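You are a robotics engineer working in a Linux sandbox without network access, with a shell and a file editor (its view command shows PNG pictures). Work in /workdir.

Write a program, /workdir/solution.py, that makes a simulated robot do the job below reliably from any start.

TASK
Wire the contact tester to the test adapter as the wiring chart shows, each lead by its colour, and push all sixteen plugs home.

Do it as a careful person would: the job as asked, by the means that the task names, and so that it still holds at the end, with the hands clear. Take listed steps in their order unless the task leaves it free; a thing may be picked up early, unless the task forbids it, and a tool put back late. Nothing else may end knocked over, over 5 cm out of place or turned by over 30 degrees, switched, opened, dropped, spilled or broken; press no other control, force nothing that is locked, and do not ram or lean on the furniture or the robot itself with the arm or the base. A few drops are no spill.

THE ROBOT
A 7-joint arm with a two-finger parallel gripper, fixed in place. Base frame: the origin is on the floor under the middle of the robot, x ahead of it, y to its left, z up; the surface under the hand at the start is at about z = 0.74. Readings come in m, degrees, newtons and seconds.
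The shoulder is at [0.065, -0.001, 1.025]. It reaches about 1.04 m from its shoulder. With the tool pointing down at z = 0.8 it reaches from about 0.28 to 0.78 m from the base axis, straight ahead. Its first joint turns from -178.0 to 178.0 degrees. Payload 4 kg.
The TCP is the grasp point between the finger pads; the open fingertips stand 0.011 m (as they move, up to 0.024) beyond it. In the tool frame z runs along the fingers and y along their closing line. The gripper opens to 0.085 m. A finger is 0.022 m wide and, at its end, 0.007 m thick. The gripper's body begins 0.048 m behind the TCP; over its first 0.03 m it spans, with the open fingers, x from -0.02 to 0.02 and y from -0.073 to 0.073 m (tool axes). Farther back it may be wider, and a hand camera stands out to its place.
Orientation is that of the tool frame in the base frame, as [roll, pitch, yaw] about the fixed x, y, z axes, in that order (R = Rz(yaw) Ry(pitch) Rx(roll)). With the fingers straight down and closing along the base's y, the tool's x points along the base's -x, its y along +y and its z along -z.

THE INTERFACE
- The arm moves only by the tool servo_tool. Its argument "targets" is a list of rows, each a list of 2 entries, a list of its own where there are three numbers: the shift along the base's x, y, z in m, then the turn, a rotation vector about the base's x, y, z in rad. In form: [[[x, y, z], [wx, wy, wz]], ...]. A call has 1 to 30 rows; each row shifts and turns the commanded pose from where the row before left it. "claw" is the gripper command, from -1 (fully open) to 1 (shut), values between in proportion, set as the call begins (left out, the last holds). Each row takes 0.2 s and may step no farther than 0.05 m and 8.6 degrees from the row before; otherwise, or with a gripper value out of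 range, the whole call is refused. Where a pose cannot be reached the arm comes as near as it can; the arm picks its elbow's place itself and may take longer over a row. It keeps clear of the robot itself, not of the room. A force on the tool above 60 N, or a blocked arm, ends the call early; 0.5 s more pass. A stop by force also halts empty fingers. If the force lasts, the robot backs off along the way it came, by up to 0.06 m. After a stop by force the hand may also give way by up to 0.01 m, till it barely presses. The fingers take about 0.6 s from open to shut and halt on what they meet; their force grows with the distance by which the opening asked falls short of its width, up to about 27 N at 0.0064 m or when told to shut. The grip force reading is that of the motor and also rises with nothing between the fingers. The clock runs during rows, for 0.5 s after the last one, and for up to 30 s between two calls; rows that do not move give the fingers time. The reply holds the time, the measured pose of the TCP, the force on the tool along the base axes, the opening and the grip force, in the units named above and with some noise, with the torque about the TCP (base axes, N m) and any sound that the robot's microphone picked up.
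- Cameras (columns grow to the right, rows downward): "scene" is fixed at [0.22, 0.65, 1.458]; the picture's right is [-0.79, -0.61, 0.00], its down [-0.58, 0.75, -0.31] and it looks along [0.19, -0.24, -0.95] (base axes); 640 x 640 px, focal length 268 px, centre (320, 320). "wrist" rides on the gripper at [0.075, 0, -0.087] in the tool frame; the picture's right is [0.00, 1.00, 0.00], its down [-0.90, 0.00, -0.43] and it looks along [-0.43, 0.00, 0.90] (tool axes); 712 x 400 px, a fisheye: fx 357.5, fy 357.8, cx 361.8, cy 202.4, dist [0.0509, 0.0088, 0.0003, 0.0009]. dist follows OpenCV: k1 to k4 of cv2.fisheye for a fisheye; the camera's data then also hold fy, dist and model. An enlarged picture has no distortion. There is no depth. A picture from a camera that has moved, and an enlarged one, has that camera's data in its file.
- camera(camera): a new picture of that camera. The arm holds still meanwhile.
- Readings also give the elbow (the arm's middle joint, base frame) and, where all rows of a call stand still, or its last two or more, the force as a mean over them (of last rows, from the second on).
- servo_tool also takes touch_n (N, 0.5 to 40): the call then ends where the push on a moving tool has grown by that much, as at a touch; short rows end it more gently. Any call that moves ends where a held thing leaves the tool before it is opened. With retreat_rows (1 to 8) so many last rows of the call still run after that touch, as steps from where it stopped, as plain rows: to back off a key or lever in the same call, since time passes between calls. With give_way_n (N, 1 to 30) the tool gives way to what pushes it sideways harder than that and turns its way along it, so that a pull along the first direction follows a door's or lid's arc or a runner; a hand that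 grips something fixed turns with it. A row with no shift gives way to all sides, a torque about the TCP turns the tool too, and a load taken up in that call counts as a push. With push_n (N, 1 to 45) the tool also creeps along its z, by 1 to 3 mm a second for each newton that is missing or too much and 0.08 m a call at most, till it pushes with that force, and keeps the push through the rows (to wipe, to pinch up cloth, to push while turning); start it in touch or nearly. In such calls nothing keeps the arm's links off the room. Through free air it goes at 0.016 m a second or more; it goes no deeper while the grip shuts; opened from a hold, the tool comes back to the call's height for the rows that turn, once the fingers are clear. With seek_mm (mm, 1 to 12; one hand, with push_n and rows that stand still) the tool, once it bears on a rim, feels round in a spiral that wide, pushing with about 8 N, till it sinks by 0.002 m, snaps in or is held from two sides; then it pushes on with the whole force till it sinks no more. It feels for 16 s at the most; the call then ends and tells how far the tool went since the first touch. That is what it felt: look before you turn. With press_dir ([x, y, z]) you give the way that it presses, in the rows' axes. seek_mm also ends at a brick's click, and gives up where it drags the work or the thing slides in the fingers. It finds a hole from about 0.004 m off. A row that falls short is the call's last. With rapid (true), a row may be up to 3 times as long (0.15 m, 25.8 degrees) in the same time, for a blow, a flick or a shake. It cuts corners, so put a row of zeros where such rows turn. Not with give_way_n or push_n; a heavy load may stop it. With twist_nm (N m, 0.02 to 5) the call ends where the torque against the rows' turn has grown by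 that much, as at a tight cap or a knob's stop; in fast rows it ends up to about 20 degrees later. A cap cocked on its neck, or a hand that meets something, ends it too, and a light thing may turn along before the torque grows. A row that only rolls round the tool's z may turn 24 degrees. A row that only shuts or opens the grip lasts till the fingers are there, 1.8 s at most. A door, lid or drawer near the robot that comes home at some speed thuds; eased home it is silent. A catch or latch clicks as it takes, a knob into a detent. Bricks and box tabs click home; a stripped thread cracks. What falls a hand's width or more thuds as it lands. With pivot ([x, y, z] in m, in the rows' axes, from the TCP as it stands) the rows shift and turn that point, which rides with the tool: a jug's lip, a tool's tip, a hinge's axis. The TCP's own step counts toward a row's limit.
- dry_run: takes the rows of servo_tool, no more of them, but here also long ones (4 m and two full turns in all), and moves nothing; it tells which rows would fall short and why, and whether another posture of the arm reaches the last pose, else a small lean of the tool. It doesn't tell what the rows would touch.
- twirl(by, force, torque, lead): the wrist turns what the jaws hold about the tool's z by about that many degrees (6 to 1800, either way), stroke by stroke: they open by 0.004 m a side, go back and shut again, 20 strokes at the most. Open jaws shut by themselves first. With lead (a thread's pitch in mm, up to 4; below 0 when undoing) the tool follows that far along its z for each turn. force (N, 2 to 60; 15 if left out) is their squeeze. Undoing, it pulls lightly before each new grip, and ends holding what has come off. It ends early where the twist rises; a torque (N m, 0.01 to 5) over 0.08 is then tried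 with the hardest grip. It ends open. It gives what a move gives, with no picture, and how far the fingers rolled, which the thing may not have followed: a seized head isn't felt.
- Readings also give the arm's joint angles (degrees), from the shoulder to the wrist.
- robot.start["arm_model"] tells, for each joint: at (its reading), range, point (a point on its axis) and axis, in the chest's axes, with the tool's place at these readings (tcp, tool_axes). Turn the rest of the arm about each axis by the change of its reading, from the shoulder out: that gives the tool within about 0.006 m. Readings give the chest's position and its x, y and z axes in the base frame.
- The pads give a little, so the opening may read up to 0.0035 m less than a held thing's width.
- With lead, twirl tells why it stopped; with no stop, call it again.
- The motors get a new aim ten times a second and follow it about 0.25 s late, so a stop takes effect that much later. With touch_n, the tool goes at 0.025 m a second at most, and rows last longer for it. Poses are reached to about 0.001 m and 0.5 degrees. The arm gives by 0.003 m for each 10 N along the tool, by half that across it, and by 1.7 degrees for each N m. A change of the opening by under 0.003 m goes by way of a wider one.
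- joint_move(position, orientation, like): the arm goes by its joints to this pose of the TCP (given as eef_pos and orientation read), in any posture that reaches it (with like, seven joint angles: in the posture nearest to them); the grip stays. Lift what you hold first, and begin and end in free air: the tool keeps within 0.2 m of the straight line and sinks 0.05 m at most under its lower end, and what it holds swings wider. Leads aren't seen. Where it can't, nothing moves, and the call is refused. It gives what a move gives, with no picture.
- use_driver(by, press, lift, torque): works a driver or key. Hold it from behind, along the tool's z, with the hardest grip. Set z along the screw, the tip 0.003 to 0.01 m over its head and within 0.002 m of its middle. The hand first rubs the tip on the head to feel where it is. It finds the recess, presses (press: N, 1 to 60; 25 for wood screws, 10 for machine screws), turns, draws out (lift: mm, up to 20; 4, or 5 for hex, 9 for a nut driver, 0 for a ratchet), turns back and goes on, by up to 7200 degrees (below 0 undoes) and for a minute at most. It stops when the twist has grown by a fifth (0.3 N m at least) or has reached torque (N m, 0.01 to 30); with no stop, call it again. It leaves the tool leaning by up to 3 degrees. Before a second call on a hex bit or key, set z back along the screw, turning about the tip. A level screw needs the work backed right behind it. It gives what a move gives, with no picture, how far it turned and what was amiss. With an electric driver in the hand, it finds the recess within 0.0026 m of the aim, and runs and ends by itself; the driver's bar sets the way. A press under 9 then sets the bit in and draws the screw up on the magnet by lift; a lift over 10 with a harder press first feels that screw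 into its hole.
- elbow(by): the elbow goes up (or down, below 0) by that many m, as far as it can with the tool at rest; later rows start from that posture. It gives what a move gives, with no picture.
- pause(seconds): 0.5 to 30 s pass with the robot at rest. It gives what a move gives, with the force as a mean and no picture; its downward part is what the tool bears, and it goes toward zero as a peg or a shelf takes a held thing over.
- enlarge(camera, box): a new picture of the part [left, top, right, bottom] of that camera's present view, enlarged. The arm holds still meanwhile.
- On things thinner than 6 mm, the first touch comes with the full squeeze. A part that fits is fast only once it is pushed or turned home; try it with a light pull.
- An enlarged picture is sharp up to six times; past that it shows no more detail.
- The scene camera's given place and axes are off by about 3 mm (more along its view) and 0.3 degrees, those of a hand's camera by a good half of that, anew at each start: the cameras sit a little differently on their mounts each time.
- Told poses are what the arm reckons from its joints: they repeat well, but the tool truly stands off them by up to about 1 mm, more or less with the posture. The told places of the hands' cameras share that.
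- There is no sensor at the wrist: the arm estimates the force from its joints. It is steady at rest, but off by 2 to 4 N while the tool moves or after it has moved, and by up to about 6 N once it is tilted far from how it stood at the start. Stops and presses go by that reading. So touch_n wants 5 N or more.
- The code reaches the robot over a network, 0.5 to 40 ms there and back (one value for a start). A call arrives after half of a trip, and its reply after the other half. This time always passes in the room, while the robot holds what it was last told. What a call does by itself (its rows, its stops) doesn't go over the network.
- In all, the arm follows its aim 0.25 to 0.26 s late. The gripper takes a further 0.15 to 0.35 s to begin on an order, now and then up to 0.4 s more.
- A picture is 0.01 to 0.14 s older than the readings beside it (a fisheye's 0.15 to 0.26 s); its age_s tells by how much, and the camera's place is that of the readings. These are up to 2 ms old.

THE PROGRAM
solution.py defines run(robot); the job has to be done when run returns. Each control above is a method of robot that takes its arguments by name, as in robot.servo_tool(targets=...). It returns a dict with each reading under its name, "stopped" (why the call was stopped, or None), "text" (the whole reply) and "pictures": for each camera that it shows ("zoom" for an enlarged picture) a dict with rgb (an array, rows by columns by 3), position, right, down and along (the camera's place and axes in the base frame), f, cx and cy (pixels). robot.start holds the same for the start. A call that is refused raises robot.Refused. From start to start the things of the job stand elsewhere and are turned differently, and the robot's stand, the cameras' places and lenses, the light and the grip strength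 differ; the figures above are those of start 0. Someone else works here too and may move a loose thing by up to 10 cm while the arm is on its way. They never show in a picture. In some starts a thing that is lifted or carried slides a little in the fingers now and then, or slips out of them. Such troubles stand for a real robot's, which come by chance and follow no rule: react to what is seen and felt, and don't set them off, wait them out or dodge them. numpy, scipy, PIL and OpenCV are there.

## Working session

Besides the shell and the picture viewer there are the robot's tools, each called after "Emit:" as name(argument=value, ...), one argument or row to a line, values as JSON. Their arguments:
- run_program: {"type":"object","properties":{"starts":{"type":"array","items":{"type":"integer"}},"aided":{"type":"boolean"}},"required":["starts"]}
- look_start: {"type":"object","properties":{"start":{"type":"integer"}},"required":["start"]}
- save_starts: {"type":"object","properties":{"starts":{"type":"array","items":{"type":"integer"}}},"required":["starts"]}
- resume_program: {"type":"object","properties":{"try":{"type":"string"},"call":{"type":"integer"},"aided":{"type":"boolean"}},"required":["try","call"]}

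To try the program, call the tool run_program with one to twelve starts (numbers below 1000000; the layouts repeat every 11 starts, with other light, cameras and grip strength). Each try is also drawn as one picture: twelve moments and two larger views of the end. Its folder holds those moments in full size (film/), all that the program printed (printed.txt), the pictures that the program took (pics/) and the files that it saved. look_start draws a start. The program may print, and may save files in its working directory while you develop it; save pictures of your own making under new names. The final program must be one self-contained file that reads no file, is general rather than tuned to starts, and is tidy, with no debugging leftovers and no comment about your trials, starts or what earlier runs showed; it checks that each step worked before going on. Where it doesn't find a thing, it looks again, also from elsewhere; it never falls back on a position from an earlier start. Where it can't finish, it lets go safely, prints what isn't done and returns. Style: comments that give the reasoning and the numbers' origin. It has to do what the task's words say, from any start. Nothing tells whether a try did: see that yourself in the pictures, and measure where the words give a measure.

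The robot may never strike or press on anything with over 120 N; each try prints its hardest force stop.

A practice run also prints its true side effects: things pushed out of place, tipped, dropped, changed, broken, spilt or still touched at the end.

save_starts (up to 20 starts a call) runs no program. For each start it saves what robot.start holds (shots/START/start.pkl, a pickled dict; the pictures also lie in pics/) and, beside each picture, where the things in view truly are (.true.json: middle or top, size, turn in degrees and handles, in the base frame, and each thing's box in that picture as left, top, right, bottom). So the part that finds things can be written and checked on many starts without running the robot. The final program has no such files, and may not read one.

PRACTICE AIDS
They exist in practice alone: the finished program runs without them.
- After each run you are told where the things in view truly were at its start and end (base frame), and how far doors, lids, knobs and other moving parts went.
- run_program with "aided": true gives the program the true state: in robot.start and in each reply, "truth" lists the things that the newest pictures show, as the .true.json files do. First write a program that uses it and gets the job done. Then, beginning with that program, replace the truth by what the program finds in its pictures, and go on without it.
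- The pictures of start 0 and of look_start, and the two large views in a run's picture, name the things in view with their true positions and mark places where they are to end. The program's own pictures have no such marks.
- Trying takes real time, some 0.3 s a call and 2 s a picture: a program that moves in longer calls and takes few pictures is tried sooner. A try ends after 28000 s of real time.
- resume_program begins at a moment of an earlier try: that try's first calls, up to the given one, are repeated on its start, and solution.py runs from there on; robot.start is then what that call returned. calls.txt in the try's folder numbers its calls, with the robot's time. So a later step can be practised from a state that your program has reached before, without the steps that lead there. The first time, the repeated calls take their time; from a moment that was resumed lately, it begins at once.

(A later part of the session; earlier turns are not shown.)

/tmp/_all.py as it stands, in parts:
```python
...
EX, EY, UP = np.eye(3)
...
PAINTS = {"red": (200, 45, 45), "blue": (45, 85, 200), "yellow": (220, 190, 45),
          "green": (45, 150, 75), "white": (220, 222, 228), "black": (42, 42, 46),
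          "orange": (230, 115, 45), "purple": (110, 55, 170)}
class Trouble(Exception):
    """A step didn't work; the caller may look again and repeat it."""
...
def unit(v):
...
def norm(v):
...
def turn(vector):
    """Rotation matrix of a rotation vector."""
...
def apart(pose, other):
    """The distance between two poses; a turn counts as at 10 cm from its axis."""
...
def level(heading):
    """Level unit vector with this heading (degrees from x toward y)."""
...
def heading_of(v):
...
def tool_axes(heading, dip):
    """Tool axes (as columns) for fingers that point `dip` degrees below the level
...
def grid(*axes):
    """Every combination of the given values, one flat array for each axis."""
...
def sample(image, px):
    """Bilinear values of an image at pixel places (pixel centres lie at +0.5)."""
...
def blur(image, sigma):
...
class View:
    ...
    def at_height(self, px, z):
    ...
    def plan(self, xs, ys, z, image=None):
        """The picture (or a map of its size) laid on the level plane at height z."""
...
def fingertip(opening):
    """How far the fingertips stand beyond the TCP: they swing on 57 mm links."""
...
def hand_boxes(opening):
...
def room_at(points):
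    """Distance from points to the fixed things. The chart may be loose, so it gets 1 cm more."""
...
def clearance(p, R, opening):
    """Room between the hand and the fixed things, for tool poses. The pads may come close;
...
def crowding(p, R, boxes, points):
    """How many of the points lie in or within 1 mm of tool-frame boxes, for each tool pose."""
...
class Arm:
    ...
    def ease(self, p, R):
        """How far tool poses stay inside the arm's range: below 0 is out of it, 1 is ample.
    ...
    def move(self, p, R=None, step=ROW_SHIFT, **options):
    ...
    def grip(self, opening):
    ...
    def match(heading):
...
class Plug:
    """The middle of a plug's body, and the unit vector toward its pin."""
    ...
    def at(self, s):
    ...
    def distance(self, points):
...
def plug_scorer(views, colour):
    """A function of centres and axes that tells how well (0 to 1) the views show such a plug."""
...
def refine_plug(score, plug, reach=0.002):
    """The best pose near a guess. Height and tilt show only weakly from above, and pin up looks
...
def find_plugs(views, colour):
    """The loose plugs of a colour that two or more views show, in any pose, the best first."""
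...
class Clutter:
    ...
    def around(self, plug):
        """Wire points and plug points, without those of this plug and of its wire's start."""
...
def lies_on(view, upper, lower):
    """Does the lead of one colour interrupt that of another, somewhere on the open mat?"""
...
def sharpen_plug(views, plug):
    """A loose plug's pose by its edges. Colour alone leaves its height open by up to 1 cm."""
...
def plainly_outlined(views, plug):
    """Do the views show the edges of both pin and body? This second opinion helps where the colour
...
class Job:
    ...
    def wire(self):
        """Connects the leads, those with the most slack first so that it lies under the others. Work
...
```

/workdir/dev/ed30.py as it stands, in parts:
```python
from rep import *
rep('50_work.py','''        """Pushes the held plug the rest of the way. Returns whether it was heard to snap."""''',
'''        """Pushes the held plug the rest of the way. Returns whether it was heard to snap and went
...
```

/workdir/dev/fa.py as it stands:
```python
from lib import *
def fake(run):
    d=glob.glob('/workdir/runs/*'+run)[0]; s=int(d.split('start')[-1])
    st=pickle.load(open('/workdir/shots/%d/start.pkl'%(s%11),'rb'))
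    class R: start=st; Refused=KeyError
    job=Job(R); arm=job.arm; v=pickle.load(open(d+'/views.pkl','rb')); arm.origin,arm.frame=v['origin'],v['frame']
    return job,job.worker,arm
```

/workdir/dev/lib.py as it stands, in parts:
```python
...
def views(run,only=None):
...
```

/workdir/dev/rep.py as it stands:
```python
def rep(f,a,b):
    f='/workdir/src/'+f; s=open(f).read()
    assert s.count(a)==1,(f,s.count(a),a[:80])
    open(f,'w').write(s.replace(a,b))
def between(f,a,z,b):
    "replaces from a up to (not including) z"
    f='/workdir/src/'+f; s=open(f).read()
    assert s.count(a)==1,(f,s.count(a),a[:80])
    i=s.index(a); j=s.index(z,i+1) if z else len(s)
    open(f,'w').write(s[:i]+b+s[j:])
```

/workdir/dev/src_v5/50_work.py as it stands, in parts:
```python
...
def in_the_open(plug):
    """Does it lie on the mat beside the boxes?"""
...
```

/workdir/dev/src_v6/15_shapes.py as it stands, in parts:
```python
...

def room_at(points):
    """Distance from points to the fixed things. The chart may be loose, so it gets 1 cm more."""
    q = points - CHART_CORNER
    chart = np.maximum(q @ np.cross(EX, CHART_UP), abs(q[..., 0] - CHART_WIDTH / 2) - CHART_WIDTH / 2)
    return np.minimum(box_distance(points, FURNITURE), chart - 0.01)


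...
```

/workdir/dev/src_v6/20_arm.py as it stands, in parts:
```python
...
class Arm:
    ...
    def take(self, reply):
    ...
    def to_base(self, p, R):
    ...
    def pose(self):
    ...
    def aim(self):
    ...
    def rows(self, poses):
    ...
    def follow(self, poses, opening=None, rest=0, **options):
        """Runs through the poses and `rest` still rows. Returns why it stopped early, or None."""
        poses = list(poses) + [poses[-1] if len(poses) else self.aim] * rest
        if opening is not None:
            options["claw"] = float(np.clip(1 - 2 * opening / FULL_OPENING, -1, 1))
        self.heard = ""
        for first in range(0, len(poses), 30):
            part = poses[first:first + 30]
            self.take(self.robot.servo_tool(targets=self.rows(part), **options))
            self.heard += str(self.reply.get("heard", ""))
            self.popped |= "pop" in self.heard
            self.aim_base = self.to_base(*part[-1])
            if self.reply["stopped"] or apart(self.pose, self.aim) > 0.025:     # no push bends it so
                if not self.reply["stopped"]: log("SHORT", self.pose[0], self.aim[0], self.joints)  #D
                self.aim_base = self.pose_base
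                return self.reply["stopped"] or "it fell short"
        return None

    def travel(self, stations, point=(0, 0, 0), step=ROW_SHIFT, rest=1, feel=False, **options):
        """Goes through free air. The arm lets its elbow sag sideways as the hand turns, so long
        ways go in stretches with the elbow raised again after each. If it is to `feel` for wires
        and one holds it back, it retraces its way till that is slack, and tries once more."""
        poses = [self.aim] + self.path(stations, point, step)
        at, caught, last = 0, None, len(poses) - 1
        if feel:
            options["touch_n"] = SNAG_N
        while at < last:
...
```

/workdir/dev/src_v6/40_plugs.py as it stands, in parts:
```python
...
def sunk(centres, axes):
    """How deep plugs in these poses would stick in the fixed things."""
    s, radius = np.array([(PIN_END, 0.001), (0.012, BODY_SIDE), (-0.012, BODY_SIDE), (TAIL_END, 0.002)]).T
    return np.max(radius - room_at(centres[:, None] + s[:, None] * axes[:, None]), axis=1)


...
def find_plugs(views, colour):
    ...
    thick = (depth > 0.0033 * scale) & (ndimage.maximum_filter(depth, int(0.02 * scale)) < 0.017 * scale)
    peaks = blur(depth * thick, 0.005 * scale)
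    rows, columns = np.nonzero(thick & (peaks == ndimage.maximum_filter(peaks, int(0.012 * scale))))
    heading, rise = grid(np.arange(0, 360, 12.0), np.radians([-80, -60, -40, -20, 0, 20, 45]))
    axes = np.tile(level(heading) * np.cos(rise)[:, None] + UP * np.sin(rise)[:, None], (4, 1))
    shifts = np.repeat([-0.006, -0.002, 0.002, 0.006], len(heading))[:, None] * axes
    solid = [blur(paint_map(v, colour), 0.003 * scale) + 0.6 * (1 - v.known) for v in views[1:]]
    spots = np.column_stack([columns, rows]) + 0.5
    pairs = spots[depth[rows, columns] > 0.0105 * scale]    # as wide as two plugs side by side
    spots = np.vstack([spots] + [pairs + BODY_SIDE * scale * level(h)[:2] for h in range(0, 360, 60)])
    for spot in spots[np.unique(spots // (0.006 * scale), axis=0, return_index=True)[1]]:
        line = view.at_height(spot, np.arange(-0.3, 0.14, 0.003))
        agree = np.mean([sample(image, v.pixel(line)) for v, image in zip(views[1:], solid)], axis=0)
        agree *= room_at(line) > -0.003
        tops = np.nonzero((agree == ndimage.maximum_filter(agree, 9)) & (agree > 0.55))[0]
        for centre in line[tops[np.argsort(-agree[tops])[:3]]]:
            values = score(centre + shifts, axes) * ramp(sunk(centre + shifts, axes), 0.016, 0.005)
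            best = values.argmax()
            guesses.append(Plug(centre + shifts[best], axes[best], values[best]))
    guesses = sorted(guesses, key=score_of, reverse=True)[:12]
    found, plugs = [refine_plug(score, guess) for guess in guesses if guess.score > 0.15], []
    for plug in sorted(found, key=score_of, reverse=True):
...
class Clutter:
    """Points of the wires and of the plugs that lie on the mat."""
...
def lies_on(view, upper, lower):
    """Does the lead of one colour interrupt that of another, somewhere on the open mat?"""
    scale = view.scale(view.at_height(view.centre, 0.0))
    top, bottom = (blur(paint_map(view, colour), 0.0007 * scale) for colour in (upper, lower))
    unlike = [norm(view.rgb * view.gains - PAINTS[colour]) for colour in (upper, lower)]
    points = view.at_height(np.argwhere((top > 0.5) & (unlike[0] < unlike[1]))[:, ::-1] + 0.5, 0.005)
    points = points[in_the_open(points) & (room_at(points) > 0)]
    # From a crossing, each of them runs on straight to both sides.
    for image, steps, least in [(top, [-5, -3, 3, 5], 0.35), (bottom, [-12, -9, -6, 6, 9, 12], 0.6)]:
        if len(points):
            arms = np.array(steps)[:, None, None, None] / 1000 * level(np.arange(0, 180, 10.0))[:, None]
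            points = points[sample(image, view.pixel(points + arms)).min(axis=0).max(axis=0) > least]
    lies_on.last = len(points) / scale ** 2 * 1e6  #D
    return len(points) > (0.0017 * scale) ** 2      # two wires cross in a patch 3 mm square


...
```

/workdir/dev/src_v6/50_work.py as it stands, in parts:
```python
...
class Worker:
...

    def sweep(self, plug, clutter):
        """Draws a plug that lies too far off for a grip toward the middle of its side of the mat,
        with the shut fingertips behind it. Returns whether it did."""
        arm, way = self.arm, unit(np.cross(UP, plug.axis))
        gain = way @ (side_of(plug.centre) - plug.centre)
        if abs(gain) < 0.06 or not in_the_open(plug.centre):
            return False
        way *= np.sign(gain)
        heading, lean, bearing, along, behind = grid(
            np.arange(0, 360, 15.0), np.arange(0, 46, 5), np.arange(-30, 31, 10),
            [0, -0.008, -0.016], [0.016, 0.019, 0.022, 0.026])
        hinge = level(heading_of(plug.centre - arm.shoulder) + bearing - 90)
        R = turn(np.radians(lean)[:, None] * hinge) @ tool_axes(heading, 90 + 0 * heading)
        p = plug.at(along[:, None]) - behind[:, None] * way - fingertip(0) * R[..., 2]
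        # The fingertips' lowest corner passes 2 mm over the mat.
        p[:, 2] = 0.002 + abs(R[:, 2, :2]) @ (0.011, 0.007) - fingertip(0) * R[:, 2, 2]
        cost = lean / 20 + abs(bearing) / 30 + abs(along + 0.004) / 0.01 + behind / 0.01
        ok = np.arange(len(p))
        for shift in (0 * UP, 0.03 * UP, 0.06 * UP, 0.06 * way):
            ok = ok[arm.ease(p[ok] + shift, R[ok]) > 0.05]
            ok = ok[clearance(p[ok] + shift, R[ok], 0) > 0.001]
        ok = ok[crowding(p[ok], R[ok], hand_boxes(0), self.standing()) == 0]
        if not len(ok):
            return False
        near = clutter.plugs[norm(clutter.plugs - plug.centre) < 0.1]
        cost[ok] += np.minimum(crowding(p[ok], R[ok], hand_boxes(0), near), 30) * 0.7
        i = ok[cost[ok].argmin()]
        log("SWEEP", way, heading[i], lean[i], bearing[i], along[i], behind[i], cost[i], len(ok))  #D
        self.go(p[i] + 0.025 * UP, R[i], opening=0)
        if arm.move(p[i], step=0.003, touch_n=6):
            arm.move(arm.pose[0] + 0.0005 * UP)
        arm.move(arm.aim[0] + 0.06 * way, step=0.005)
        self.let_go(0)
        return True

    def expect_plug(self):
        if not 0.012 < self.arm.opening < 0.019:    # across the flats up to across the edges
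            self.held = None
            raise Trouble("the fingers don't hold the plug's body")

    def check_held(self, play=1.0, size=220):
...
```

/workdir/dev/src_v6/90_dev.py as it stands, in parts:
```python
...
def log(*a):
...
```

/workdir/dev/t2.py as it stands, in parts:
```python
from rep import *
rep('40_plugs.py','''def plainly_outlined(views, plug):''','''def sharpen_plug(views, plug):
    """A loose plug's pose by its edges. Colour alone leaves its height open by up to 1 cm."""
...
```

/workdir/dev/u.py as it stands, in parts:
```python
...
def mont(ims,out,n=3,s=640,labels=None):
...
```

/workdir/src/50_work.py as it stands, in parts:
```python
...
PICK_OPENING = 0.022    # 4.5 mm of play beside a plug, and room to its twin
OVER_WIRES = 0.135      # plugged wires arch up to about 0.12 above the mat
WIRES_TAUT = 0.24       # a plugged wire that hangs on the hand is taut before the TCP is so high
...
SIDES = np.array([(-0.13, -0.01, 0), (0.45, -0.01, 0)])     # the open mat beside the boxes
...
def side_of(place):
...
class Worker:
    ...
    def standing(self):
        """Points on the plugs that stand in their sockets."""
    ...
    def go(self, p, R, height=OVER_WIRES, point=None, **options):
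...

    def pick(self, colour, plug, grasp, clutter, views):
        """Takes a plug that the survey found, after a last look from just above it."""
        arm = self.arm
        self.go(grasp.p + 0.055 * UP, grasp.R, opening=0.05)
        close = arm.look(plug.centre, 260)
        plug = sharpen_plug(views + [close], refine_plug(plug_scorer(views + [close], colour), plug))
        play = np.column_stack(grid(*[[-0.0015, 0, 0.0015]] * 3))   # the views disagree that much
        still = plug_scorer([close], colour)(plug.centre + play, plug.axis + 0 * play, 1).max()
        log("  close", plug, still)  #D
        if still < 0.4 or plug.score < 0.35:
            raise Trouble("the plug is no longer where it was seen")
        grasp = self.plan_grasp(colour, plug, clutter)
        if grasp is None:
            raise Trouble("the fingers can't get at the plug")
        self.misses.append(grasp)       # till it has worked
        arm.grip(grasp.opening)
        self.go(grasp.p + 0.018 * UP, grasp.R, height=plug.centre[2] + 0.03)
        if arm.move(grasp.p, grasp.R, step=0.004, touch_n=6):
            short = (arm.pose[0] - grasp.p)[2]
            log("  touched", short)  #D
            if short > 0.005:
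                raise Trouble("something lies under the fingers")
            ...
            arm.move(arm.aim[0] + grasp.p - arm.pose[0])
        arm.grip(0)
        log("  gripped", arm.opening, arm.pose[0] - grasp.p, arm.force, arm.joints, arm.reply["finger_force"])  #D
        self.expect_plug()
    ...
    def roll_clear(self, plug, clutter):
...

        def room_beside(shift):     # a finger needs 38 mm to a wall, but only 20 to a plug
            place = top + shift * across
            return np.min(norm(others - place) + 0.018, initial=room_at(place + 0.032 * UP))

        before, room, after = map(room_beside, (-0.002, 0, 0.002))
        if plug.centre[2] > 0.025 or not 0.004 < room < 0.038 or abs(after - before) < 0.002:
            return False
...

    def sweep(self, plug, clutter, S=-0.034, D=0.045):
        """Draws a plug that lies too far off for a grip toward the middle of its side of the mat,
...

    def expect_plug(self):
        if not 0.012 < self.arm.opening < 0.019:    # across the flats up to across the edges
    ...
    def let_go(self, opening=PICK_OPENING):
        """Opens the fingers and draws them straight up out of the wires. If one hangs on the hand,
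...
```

View /workdir/pics/a.png

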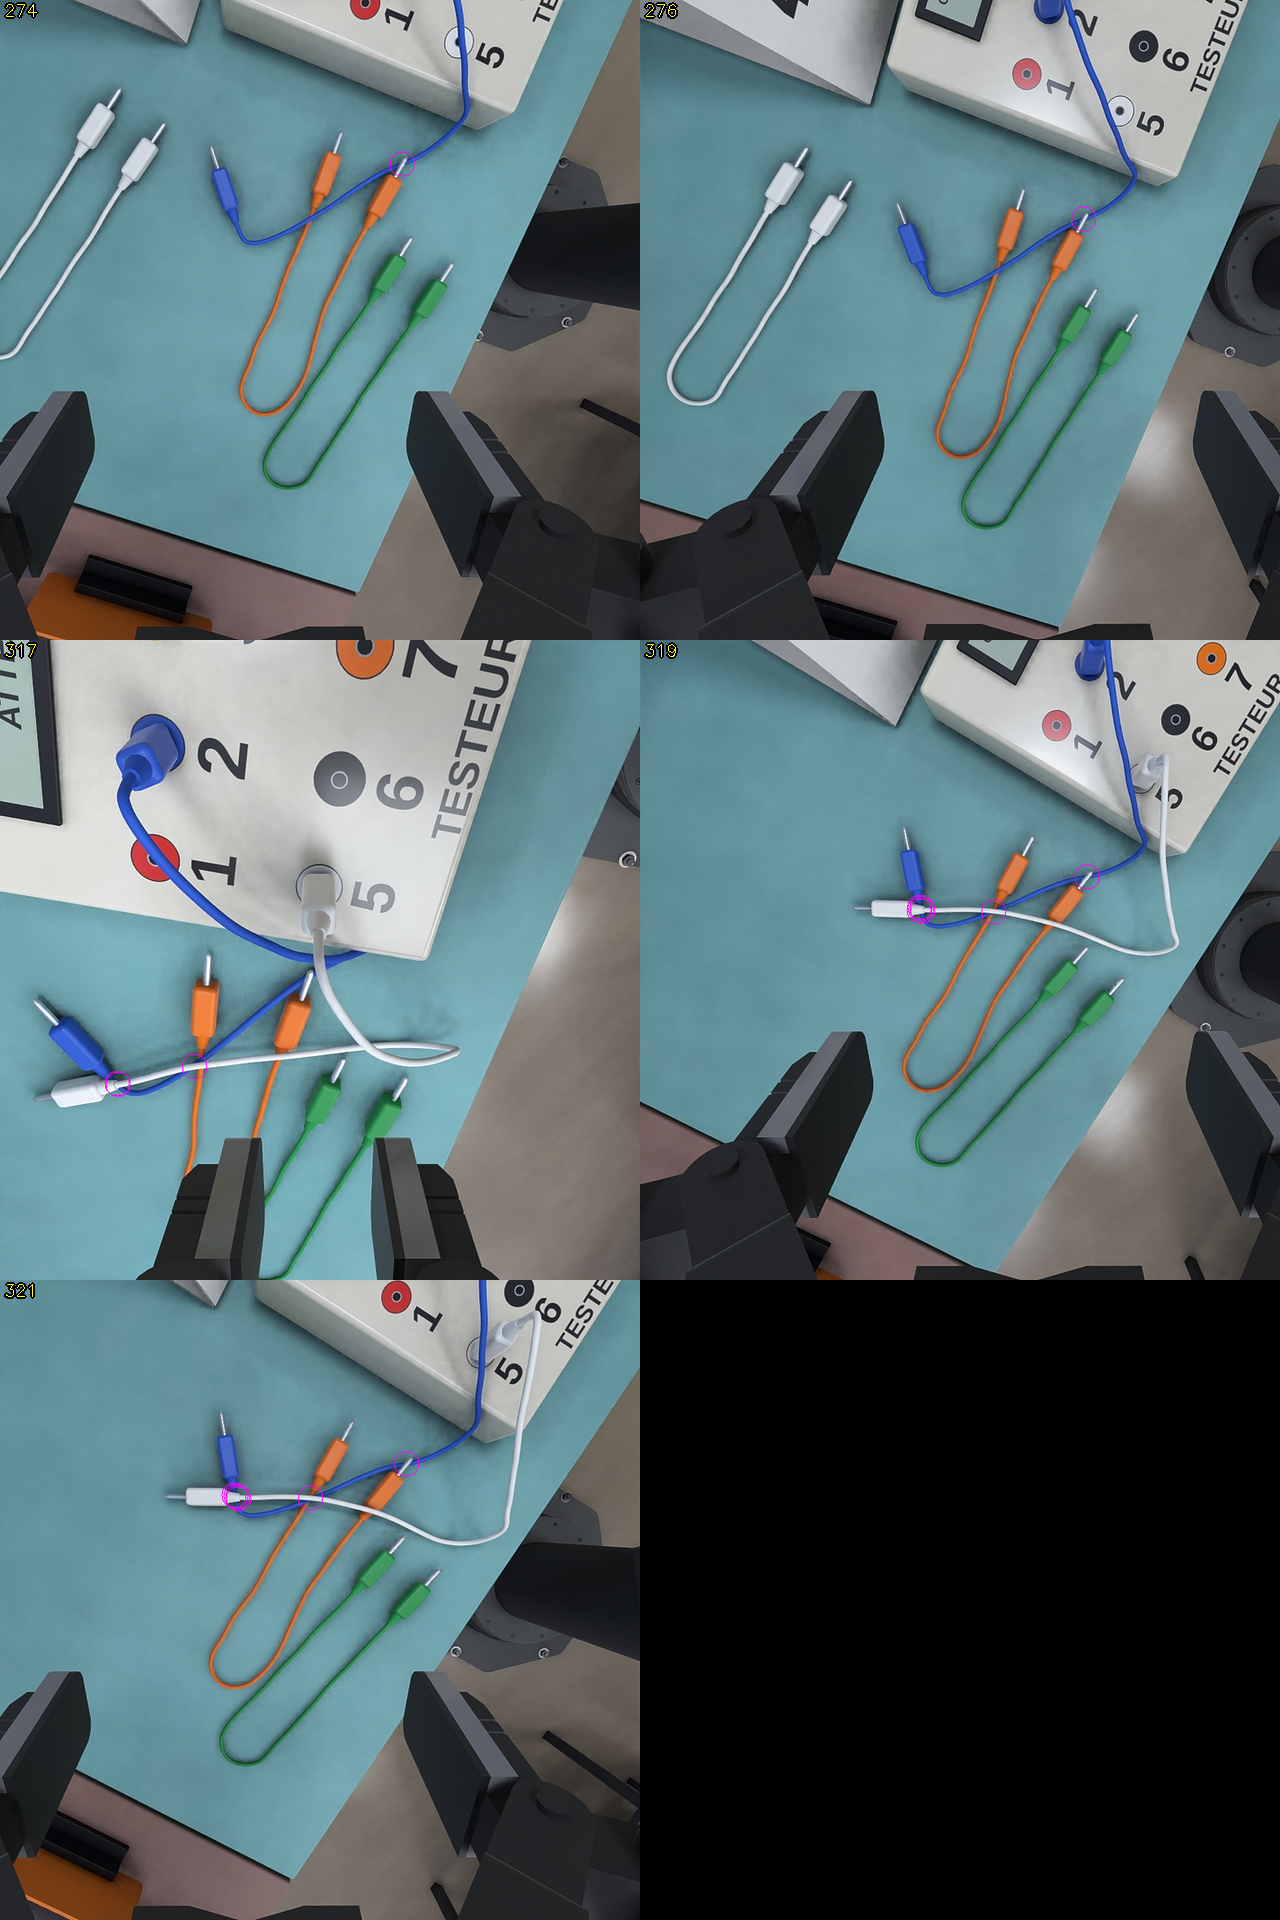

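```bash
cd /workdir/dev; cat > ed31.py <<'EOF'
from rep import *
rep('40_plugs.py','''    unlike = [norm(view.rgb * view.gains - PAINTS[colour]) for colour in (upper, lower)]
''','''    patches = ndimage.label(top > 0.35)[0]
    top *= np.bincount(patches.ravel())[patches] > 0.0001 * scale ** 2      # more than a shiny pin
    unlike = [norm(view.rgb * view.gains - PAINTS[colour]) for colour in (upper, lower)]
''')
between('20_arm.py','        for first in range(0, len(poses), 30):','    def travel(','''        while poses:
            part, poses = poses[:30], poses[30:]
            self.take(self.robot.servo_tool(targets=self.rows(part), **options))
            self.heard += str(self.reply.get("heard", ""))
            self.popped |= "pop" in self.heard
            self.aim_base, stopped = self.to_base(*part[-1]), self.reply["stopped"] or ""
            if stopped or apart(self.pose, self.aim) > 0.025:       # no push bends the arm so far
                if not stopped: log("SHORT", self.pose[0], self.aim[0], self.joints)  #D
                self.aim_base = self.pose_base
                if "left the tool" not in stopped or self.opening < 0.008:
                    return stopped or "it fell short"
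                # The fingers haven't shut, so what left them was no plug that they held.
                poses = part[np.argmin([apart(pose, self.pose) for pose in part]):] + poses
        return None

''')
EOF
python3 ed31.py; python3 t9.py 025_start45;  python3 t9.py 025_start54; grep -A2 "  touched" ../runs/02[345]*/log.txt | sed 's/.*runs.//; s/.log.txt//' | cut -c1-100 | grep -v "^--" | awk '{printf "%s | ", $0; if (NR%3==0) print ""}' | sed 's/02[0-9]_start[0-9]*-\[[^]]*\]//g' | cut -c1-170 | awk '$5>0.0015'
```

```text
/025_start45 321 white on blue [24.3, 26.5]
/025_start54 273 white on blue [0.0, 3.4]
/025_start54 326 white on blue [10.2, 9.6]
023_start22:[31 44/68]   touched 0.0021 |    gripped 0.0132 [0.    0.001 0.003] [-0.5584 -0.3327  1.56  ] [  9.1  65.9   |    swivel 0.066 0.0913 74.8 | 
023_start22:[513 1313/2235]   touched 0.0022 |    gripped 0.0128 [0.0014 0.     0.0034] [-2.5304 -1.7976  2.15  ] [ 10.6 |    swivel 0.033 1.2089 90.0536 | 
023_start25:[412 882/1477]   touched 0.0086 |  TROUBLE something lies under the fingers |  survey [ 0.45 -0.01  0.  ] 0.0 75.0 -0.1196 | 
023_start28:[464 979/1646]   touched 0.0085 |  TROUBLE something lies under the fingers |  survey [ 0.45 -0.01  0.  ] 30.0 75.0 0.1627 | 
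024_start36:[413 950/1220]   touched 0.005 |    gripped 0.0 [ 0.0004 -0.0004  0.0063] [-0.5728  0.0494  0.32  ] [ 20.6  |  TROUBLE the fingers don't hold the plug's body 
024_start36:[428 978/1248]   touched 0.0066 |  TROUBLE something lies under the fingers |  survey [ 0.45 -0.01  0.  ] 0.0 75.0 -0.2032 | 
024_start36:[440 1002/1280]   touched 0.0082 |  TROUBLE something lies under the fingers |  survey [ 0.45 -0.01  0.  ] 0.0 75.0 -0.378 | 
024_start38:[615 1347/1862]   touched 0.0083 |  TROUBLE something lies under the fingers |  survey [ 0.45 -0.01  0.  ] 20.0 75.0 1.7936 | 
024_start39:[342 564/726]   touched 0.0085 |  TROUBLE something lies under the fingers |  survey [-0.13 -0.01  0.  ] 180.0 75.0 -0.0146 | 
024_start41:[248 539/624]   touched 0.0077 |  TROUBLE something lies under the fingers |  survey [-0.13 -0.01  0.  ] 180.0 75.0 -0.4128 | 
025_start50:[30 55/93]   touched 0.0055 |  TROUBLE something lies under the fingers |  survey [ 0.45 -0.01  0.  ] 30.0 75.0 1.9783 | 
025_start50:[78 147/175]   touched 0.0075 |  TROUBLE something lies under the fingers |  survey [ 0.45 -0.01  0.  ] 30.0 75.0 0.4348 | 
025_start52:[337 812/887]   touched 0.008 |  TROUBLE something lies under the fingers |  survey [-0.13 -0.01  0.  ] 180.0 75.0 -0.2071 | 
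025_start54:[1014 2258/3062]   touched 0.0033 |    gripped 0.0148 [-0.0006 -0.0005  0.0057] [ 0.0463 -1.2093  5.    ] [8 |    swivel -0.022 4.069 89.9941 | 
```

```bash
cd /workdir/dev; cat > ed32.py <<'EOF'
from rep import *
between('50_work.py','        if arm.move(grasp.p, grasp.R, step=0.004, touch_n=6):','        arm.grip(0)\n        log("  gripped"','''        short = self.descend(grasp.p)
        if 0.003 < short < 0.009:   # on a pin or a wire beside the plug; narrower, they may slip past
            arm.grip(0.016)
            short = self.descend(grasp.p)
        if short > 0.005:
            raise Trouble("something lies under the fingers")
''')
rep('50_work.py','''    def pick(self, colour''','''    def descend(self, p):
        """Lowers the fingers to a place near the mat. Returns how far above it they met something."""
        arm = self.arm
        met = arm.move(p, step=0.004, touch_n=6)
        short = arm.pose[0][2] - p[2]
        if met:
            log("  touched", short)  #D
            arm.move(arm.pose[0] + 0.001 * UP)
        elif short > 0.001:     # friction in the joints
            arm.move(arm.aim[0] + p - arm.pose[0])
        return short if met else 0.0

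    def pick(self, colour''')
EOF
python3 ed32.py; ls ../runs | tail -8; for s in 6 17; do grep -v "sharp\|grasp" ../runs/027_start$s/log.txt | cut -c1-170 | head -12; done 2>/dev/null; cat > t21.py <<'EOF'
from fa import *
ims=[];L=[]
for run,side in [('025_start39',1),('025_start54',0),('025_start49',1),('025_start49',0)]:
    job,w,arm=fake(run); print(run,arm.shoulder)
    V=views(run,set(range(10,24)))
    v=min(V.values(),key=lambda v:norm((v.at_height(v.centre,0.)-SIDES[side])[:2]))
    xs=np.arange(*((0.3,0.8) if side else (-0.45,0.05)),0.0008); ys=np.arange(0.28,-0.22,-0.0008)
    ims.append(v.plan(xs,ys,0.003)); L.append(run+' %d'%v.n)
mont(ims,'../pics/a.png',2,600,L)
EOF
python3 t21.py
```

```text
027_start10
027_start16
027_start17
027_start28
027_start32
027_start39
027_start5
027_start6
[0 0/0] wall 22:08:54
[2 6/7]    offs [-0.1  0.1 -0.   0.   0.   0. ]
[5 9/9]    offs [-1.2  0.3 -0.4  0.1 -0.  -0.3 -0.1  0.   0.3]
[8 13/12]    offs [-1.5  2.  -0.4 -0.  -0.1 -0.4  0.3  0.1  0.3 -0.3  0.   0.1]
[8 13/13] fingers [ 0.074   0.0007 -0.087 ] [ 0.0735  0.0006 -0.0864] 0.7016
[8 13/13]    offs [-1.7  2.6 -0.5  0.  -0.1 -0.4  0.3  0.1  0.3 -0.4  0.1  0.1]
[8 13/13] calib 43 0.1239 [0.4657 0.434  0.7396] -45.2461 [ 0.0226 -0.5936  0.2851]
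[8 13/13] ('haul', 'purple', 'E')
[8 13/13] survey [ 0.45 -0.01  0.  ] 20.0 75.0 0.1483
[12 17/18] purple x [Plug([439.9  32.7   6.5] h-172 up0 s0.92), Plug([444.8  62.6   6.5] h-178 up0 s0.92)]
[15 27/29]   close Plug([440.   31.7   6.5] h-174 up0 s0.79) 0.8175
[18 32/32]   touched 0.0058
[0 0/0] wall 22:09:20
[5 13/12]    offs [ 0.4  0.2  0.1 -0.   0.  -0. ]
[7 15/14]    offs [ 0.8  0.2  0.3  0.  -0.1 -0.  -0.   0.1  0. ]
[9 18/16]    offs [ 0.1  0.3 -0.  -0.  -0.2 -0.1  0.1 -0.1 -0.  -0.   0.3  0.1]
[9 18/16] fingers [ 0.0746 -0.0009 -0.0873] [ 0.0742  0.0004 -0.0864] 0.6519
[9 18/16]    offs [ 2.6  0.5  0.7 -0.   0.2 -0.   0.1 -0.1 -0.  -0.1 -0.   0.1]
[9 18/16] calib 44 0.1261 [0.4645 0.4348 0.7409] -45.0898 [ 0.0225 -0.5933  0.2839]
[9 18/16] ('sweep', -0.048, 0.055)
[9 18/17] survey [ 0.45 -0.01  0.  ] 20.0 75.0 0.1278
[13 22/21] yellow before [Plug([439.4 116.2   6.5] h167 up0 s0.93), Plug([443.3 156.1   6.5] h166 up0 s0.94)]
[13 22/27] SWEEP [-0.2185 -0.9758  0.    ] 0.0 25 0 -0.048 0.016 2.85 1904
[18 44/41] survey [ 0.45 -0.01  0.  ] 10.0 70.0 0.1534
025_start39 [ 0.0203 -0.592   0.2844]
025_start54 [ 0.1695 -0.5923  0.284 ]
025_start49 [ 0.072  -0.5934  0.2836]
025_start49 [ 0.072  -0.5934  0.2836]
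```

View /workdir/pics/a.png

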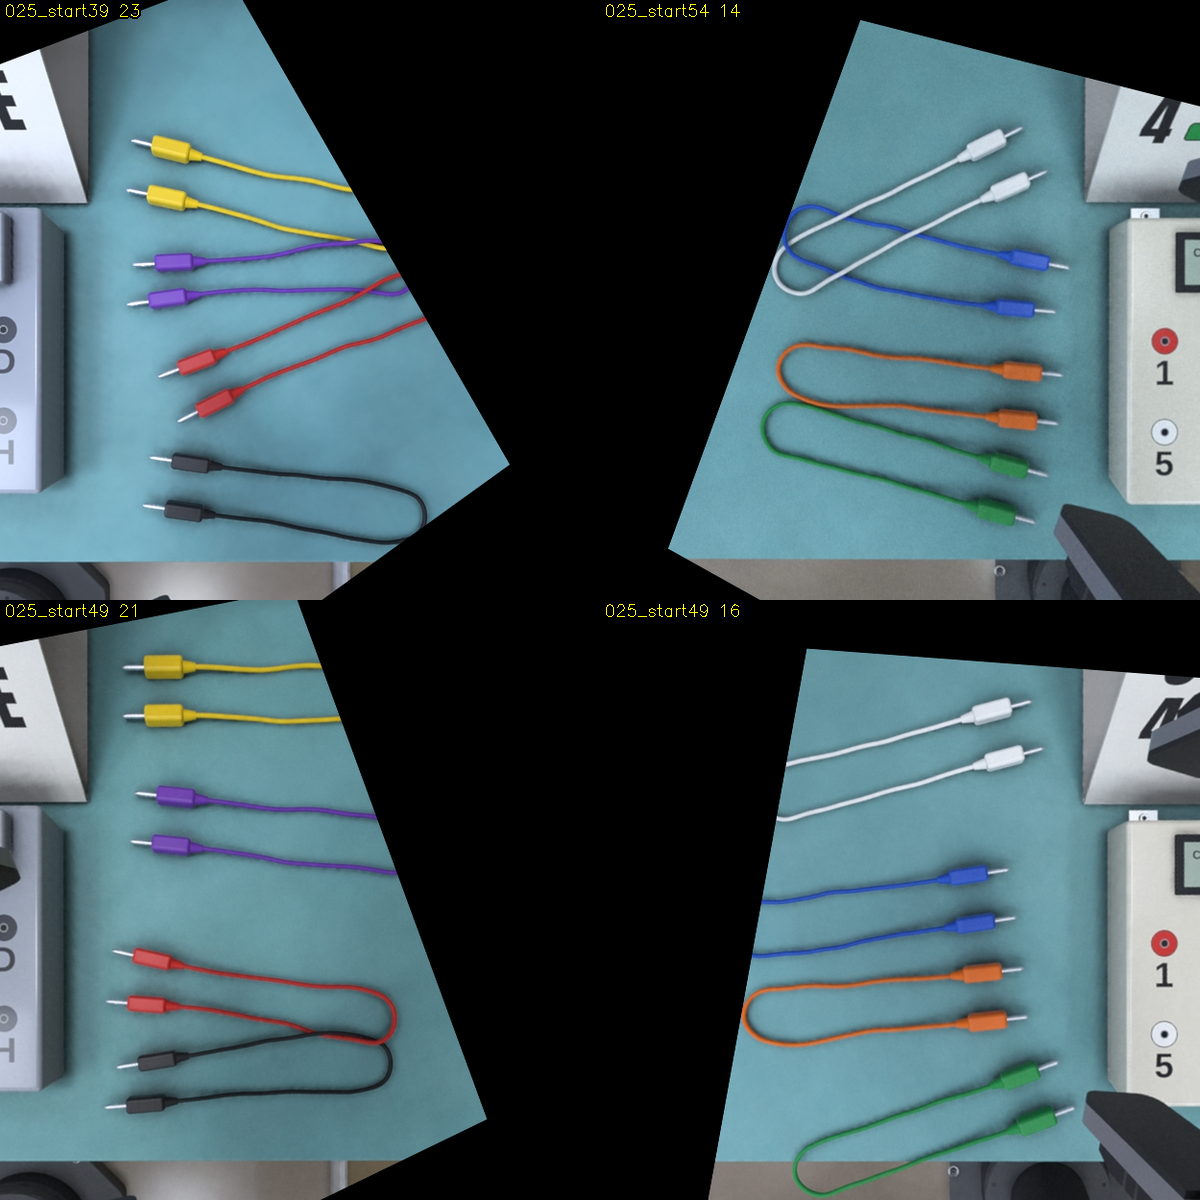

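```bash
cd /workdir/dev; diff src_v6/50_work.py ../src/50_work.py | grep -A8 -B1 "sweep\|behind\|D \* way" | grep "^<" | cut -c1-150; cat > ed33.py <<'EOF'
from rep import *
between('50_work.py','    def sweep(','    def expect_plug','''    def sweep(self, plug, clutter):
        """Draws a plug that lies too far off for a grip toward the middle of its side of the mat, as
        far as there is room, with the shut fingertips behind its wire. Returns whether it did."""
        arm, way = self.arm, unit(np.cross(UP, plug.axis))
        gain = way @ (side_of(plug.centre) - plug.centre)
        way *= np.sign(gain)
        others = clutter.around(plug)[1]
        others = others[(others - plug.centre) @ way > 0]

        def roomy(length):      # for a finger beside it
            moved = Plug(plug.centre + length * way, plug.axis)
            return room_at(moved.centre + WALL_ROOM * UP) > WALL_ROOM and np.all(moved.distance(others) > PLUG_ROOM)

        length = max(itertools.takewhile(roomy, np.arange(0.004, 0.041, 0.004)), default=0)
        if abs(gain) < 0.06 or length < 0.01 or not in_the_open(plug.centre):
            return False
        heading, lean, bearing, along, behind = grid(
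            np.arange(0, 360, 15.0), np.arange(0, 46, 5), np.arange(-30, 31, 10),
            [-0.040, -0.032, -0.024], [0.013, 0.016, 0.019, 0.024])
        hinge = level(heading_of(plug.centre - arm.shoulder) + bearing - 90)
        R = turn(np.radians(lean)[:, None] * hinge) @ tool_axes(heading, 90 + 0 * heading)
        p = plug.at(along[:, None]) - behind[:, None] * way - fingertip(0) * R[..., 2]
        # The fingertips' lowest corner passes 1.2 mm over the mat, below the middle of the wire.
        p[:, 2] = 0.0012 + abs(R[:, 2, :2]) @ (0.011, 0.007) - fingertip(0) * R[:, 2, 2]
        slack = behind - abs(way @ R[..., :2]) @ (0.011, 0.007)
        cost = lean / 20 + abs(bearing) / 30 + along / 0.008 + behind / 0.01
        ok = np.nonzero(slack > 0.004)[0]
        for shift in (0 * UP, 0.03 * UP, 0.06 * UP, 0.06 * way):
            ok = ok[arm.ease(p[ok] + shift, R[ok]) > 0.05]
            ok = ok[clearance(p[ok] + shift, R[ok], 0) > 0.0005]
        ok = ok[crowding(p[ok], R[ok], hand_boxes(0), self.standing()) == 0]
        if not len(ok):
            return False
        for points in (clutter.plugs, clutter.wires):
            near = points[norm(points - plug.centre) < 0.1]
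            cost[ok] += np.minimum(crowding(p[ok], R[ok], hand_boxes(0), near), 30) * 0.5
        i = ok[cost[ok].argmin()]
        log("SWEEP", way, length, heading[i], lean[i], bearing[i], along[i], behind[i], cost[i], len(ok))  #D
        self.go(p[i] + 0.025 * UP, R[i], opening=0)
        if arm.move(p[i], step=0.003, touch_n=6):
            arm.move(arm.pose[0] + 0.0005 * UP)
        arm.move(arm.aim[0] + (slack[i] + length) * way, step=0.005)
        self.let_go(0)
        return True

''')
rep('50_work.py','''OVER_WIRES = ''','''WALL_ROOM, PLUG_ROOM = 0.038, 0.020     # what a finger needs from a plug's axis to a wall, or to a plug
OVER_WIRES = ''')
rep('50_work.py','''        def room_beside(shift):     # a finger needs 38 mm to a wall, but only 20 to a plug
            place = top + shift * across
            return np.min(norm(others - place) + 0.018, initial=room_at(place + 0.032 * UP))
''','''        def room_beside(shift):
            place = top + shift * across
            return np.min(norm(others - place) + WALL_ROOM - PLUG_ROOM, initial=room_at(place + 0.032 * UP))
''')
rep('50_work.py','0.004 < room < 0.038','0.004 < room < WALL_ROOM')
EOF
python3 ed33.py; cat > t22.py <<'EOF'
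from lib import *
import re
for run in sorted(glob.glob('/workdir/runs/%s*'%sys.argv[1])):
    L=[];seen=set()
    for l in open(run+'/log.txt'):
        m=re.match(r'\[(\d+) \S+\s+(.*)',l)
        if not m: continue
        w=m[2].split()
        if len(w)>2 and w[1]=='x' and w[2]!='[]' and w[0] not in seen: seen.add(w[0]); L.append((int(m[1]),w[0],[c for c in PAINTS if c not in seen]))
    V=views(run.split('/')[-1],{n-k for n,_,_ in L for k in range(6)})
    for n,c,others in L:
        vs=[V[k] for k in sorted(V) if n-5<=k<=n][-2:]
        for o in others:
          for a,b in ((o,c),(c,o)):
            r=[]
            for v in vs: lies_on.last=0; lies_on(v,a,b); r.append(round(lies_on.last,1))
            if max(r)>2.9: print(run[-8:],n,c,':',a,'on',b,r,flush=True)
        for v in vs: v.paints.clear()
EOF
python3 t22.py 025
```

```text
<     def sweep(self, plug, clutter):
<             [0, -0.008, -0.016], [0.016, 0.019, 0.022, 0.026])
<         p[:, 2] = 0.002 + abs(R[:, 2, :2]) @ (0.011, 0.007) - fingertip(0) * R[:, 2, 2]
<         cost = lean / 20 + abs(bearing) / 30 + abs(along + 0.004) / 0.01 + behind / 0.01
<             ok = ok[clearance(p[ok] + shift, R[ok], 0) > 0.001]
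<         arm.move(arm.aim[0] + 0.06 * way, step=0.005)
<         top = LEAD_HANG + (OVER_WIRES if (twin - side) @ inward > 0.1 else 0.03)
<         """Pushes the held plug the rest of the way. Returns whether it was heard to snap."""
_start39 25 purple : red on purple [9.1, 0.0]
_start39 87 yellow : yellow on red [51.0, 84.4]
_start39 87 yellow : black on yellow [63.4, 74.8]
_start39 87 yellow : yellow on black [5.7, 4.5]
_start44 276 green : green on white [0.0, 3.4]
_start45 550 black : black on red [4.5, 0.0]
_start48 26 purple : purple on red [6.2, 9.6]
_start48 114 yellow : red on yellow [6.2, 9.7]
_start49 487 black : black on red [10.5, 8.2]
_start50 24 purple : red on purple [7.4, 0.0]
_start51 27 purple : purple on yellow [16.9, 10.2]
_start53 357 black : black on white [22.8, 0.0]
_start54 212 blue : white on blue [70.0, 62.2]
_start54 212 blue : blue on white [0.0, 13.0]
_start54 277 white : black on white [126.5, 135.5]
```

```bash
cd /workdir/dev; cat > t23.py <<'EOF'
from lib import *
ims=[];L=[]
for run,n,c in [('025_start50',49,'purple'),('025_start50',85,'purple'),('025_start50',172,'purple'),('025_start39',133,'yellow')]:
    V=views(run,set(range(n-5,n+1))); vs=[V[k] for k in sorted(V)][-2:]
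    for c in ('purple','yellow'):
        P=find_plugs(vs,c); print(run,n,c,P)
    xs=np.arange(0.35,0.55,0.0004); ys=np.arange(0.2,0.0,-0.0004)
    ims.append(vs[0].plan(xs,ys,0.0065)); L.append('%s %d'%(run,n))
mont(ims,'../pics/a.png',4,380,L)
EOF
python3 t23.py
```

```text
025_start50 49 purple []
025_start50 49 yellow [Plug([443.6 153.6   6.5] h166 up0 s0.94), Plug([440.  113.6   6.5] h167 up0 s0.94)]
025_start50 85 purple []
025_start50 85 yellow [Plug([440.5 114.1   6.5] h167 up0 s0.87), Plug([444.1 154.3   6.5] h164 up0 s0.84)]
025_start50 172 purple []
025_start50 172 yellow [Plug([442.8 154.3   6.5] h166 up0 s0.94), Plug([439.2 114.4   6.5] h167 up0 s0.94)]
025_start39 133 purple [Plug([483.8  10.5   6.5] h39 up0 s0.90), Plug([194.2 -67.2  82.4] h-167 up-9 s0.48)]
025_start39 133 yellow []
```

View /workdir/pics/a.png

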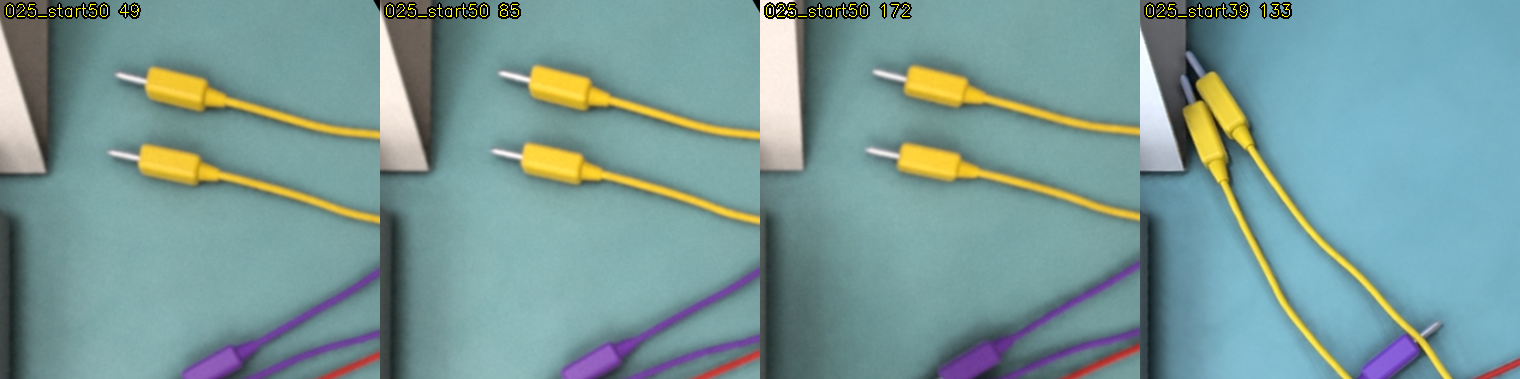

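```bash
cd /workdir/dev; cat > t23.py <<'EOF'
from lib import *
ims=[];L=[]
for run,n,c,at in [('025_start50',49,'purple',(0.46,-0.01)),('025_start50',85,'purple',(0.46,-0.01)),('025_start50',172,'purple',(0.46,-0.01)),('025_start39',133,'yellow',(0.39,0.135))]:
    V=views(run,set(range(n-5,n+1))); vs=[V[k] for k in sorted(V)][-2:]
    P=find_plugs(vs,c); print(run,n,c,P)
    sc=plug_scorer(vs,c)
    x,y,h=grid(np.arange(-.025,.025,.001)+at[0],np.arange(-.025,.025,.001)+at[1],np.arange(90,250,6.))
    s=np.concatenate([sc(np.column_stack([x,y,0*x+.0065])[k:k+5000],level(h[k:k+5000])) for k in range(0,len(x),5000)])
    for _ in range(3):
        i=s.argmax(); q=refine_plug(sc,Plug(np.array([x[i],y[i],.0065]),level(h[i]))); print('   ',s[i],q,plainly_outlined(vs,q),sharpen_plug(vs,q)); s[np.hypot(x-x[i],y-y[i])<.009]=0
    xs=np.arange(-.05,.05,0.0002)+at[0]; ys=at[1]-np.arange(-.05,.05,0.0002)
    ims.append(vs[0].plan(xs,ys,0.0065)); L.append('%s %d'%(run,n))
mont(ims,'../pics/a.png',4,380,L)
EOF
python3 t23.py
```

```text
025_start50 49 purple []
    0.72584236 Plug([462.    5.3   6.5] h-150 up0 s0.74) True Plug([461.8   5.6   6.5] h-150 up0 s0.74)
    0.6431981 Plug([451.2 -15.2   6.5] h-154 up0 s0.68) True Plug([451.7 -15.2   6.5] h-154 up0 s0.68)
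    0.3436721 Plug([440.8 -26.    6.5] h-119 up0 s0.35) False Plug([440.8 -26.    6.5] h-119 up0 s0.35)
025_start50 85 purple []
    0.7283444 Plug([461.3   6.8   6.5] h-149 up0 s0.76) True Plug([460.8   7.    6.5] h-149 up0 s0.76)
    0.69120634 Plug([450.5 -14.    6.5] h-156 up0 s0.70) True Plug([450.9 -13.8   6.5] h-156 up0 s0.70)
    0.3328287 Plug([437.5 -25.    6.5] h-127 up0 s0.34) False Plug([437.5 -25.    6.5] h-127 up0 s0.34)
025_start50 172 purple []
    0.7253116 Plug([460.2   7.3   6.5] h-149 up0 s0.75) True Plug([459.9   7.5   6.5] h-149 up0 s0.75)
    0.6601882 Plug([450.5 -13.2   6.5] h-155 up0 s0.67) True Plug([450.2 -13.5   6.5] h-156 up0 s0.67)
    0.34247816 Plug([437.5 -24.2   6.5] h-125 up0 s0.34) False Plug([437.5 -24.2   6.5] h-125 up0 s0.34)
025_start39 133 yellow []
    0.7824612 Plug([389.  126.8  16.5] h103 up-18 s0.23) False Plug([388.8 124.7  15.7] h103 up29 s0.23)
    0.73744965 Plug([396.  141.5  16.5] h115 up-25 s0.55) False Plug([394.9 141.1  17.1] h114 up-21 s0.55)
    0.38260773 Plug([396.  141.5  16.5] h115 up-25 s0.55) False Plug([394.9 141.1  17.1] h114 up-21 s0.55)
```

View /workdir/pics/a.png

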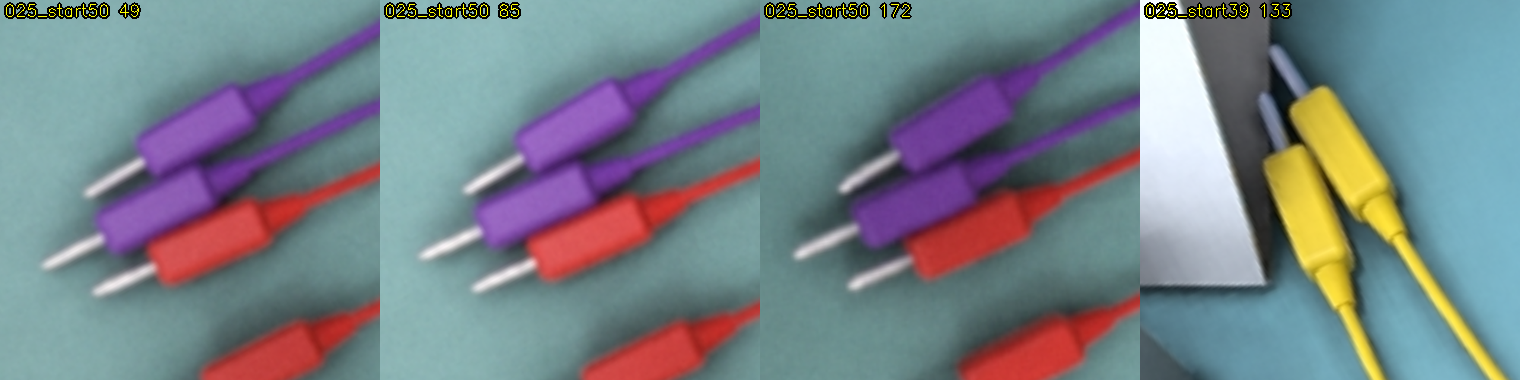

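```bash
cd /workdir/dev; cat > ed34.py <<'EOF'
from rep import *
rep('15_shapes.py','''def room_at(points):
    """Distance from points to the fixed things. The chart may be loose, so it gets 1 cm more."""''','''def room_at(points, margin=0.01):
    """Distance from points to the fixed things. The chart may be loose, so it gets a margin."""''')
rep('15_shapes.py','chart - 0.01)','chart - margin)')
rep('40_plugs.py','room_at(centres[:, None] + s[:, None] * axes[:, None])','room_at(centres[:, None] + s[:, None] * axes[:, None], 0)')
rep('40_plugs.py','agree *= room_at(line) > -0.003','agree *= room_at(line, 0) > -0.003')
between('40_plugs.py','    pairs = spots[','    for spot in spots[','''    # Where the patch is larger than one plug, two may touch, and their middles lie round about.
    pairs = spots[blur(mask, 0.009 * scale)[rows, columns] > PAIR]
    around = 0.01 * scale * level(np.arange(0, 360, 30.0))[:, :2]
    beside = (pairs[:, None] + np.vstack([0.65 * around, 1.2 * around])).reshape(-1, 2)
    spots = np.vstack([spots, beside[sample(depth, beside) > 0.0045 * scale] if len(pairs) else pairs])
''')
rep('40_plugs.py','spots // (0.006 * scale)','spots // (0.004 * scale)')
EOF
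python3 ed34.py; sed -i 's/> PAIR\]/> 0.62]/' ../src/40_plugs.py; cat > t24.py <<'EOF'
from lib import *
import time
for run,n,c,at in [('025_start50',49,'purple',(0.46,-0.01)),('025_start50',85,'purple',(0.46,-0.01)),('025_start50',172,'purple',(0.46,-0.01)),('025_start39',133,'yellow',(0.39,0.135))]:
    V=views(run,set(range(n-5,n+1))); vs=[V[k] for k in sorted(V)][-2:]
    P=find_plugs(vs,c); print(run,n,c,P); t=time.time(); Clutter(vs); print(time.time()-t)
EOF
python3 t24.py
```

```text
025_start50 49 purple [Plug([461.9   5.2   6.5] h-150 up0 s0.74), Plug([451.2 -15.4   6.5] h-154 up0 s0.68)]
12.859430313110352
025_start50 85 purple [Plug([461.4   6.6   6.5] h-148 up0 s0.76), Plug([450.4 -14.    6.5] h-156 up0 s0.70), Plug([466.9  -5.4  51.6] h-9 up-72 s0.43)]
12.639132976531982
025_start50 172 purple [Plug([460.2   7.2   6.5] h-149 up0 s0.75), Plug([450.6 -13.1   6.5] h-155 up0 s0.67)]
13.086060285568237
025_start39 133 yellow [Plug([393.5 144.2   6.5] h123 up0 s0.82), Plug([384.2 128.7   6.5] h112 up0 s0.81)]
12.243528366088867
```

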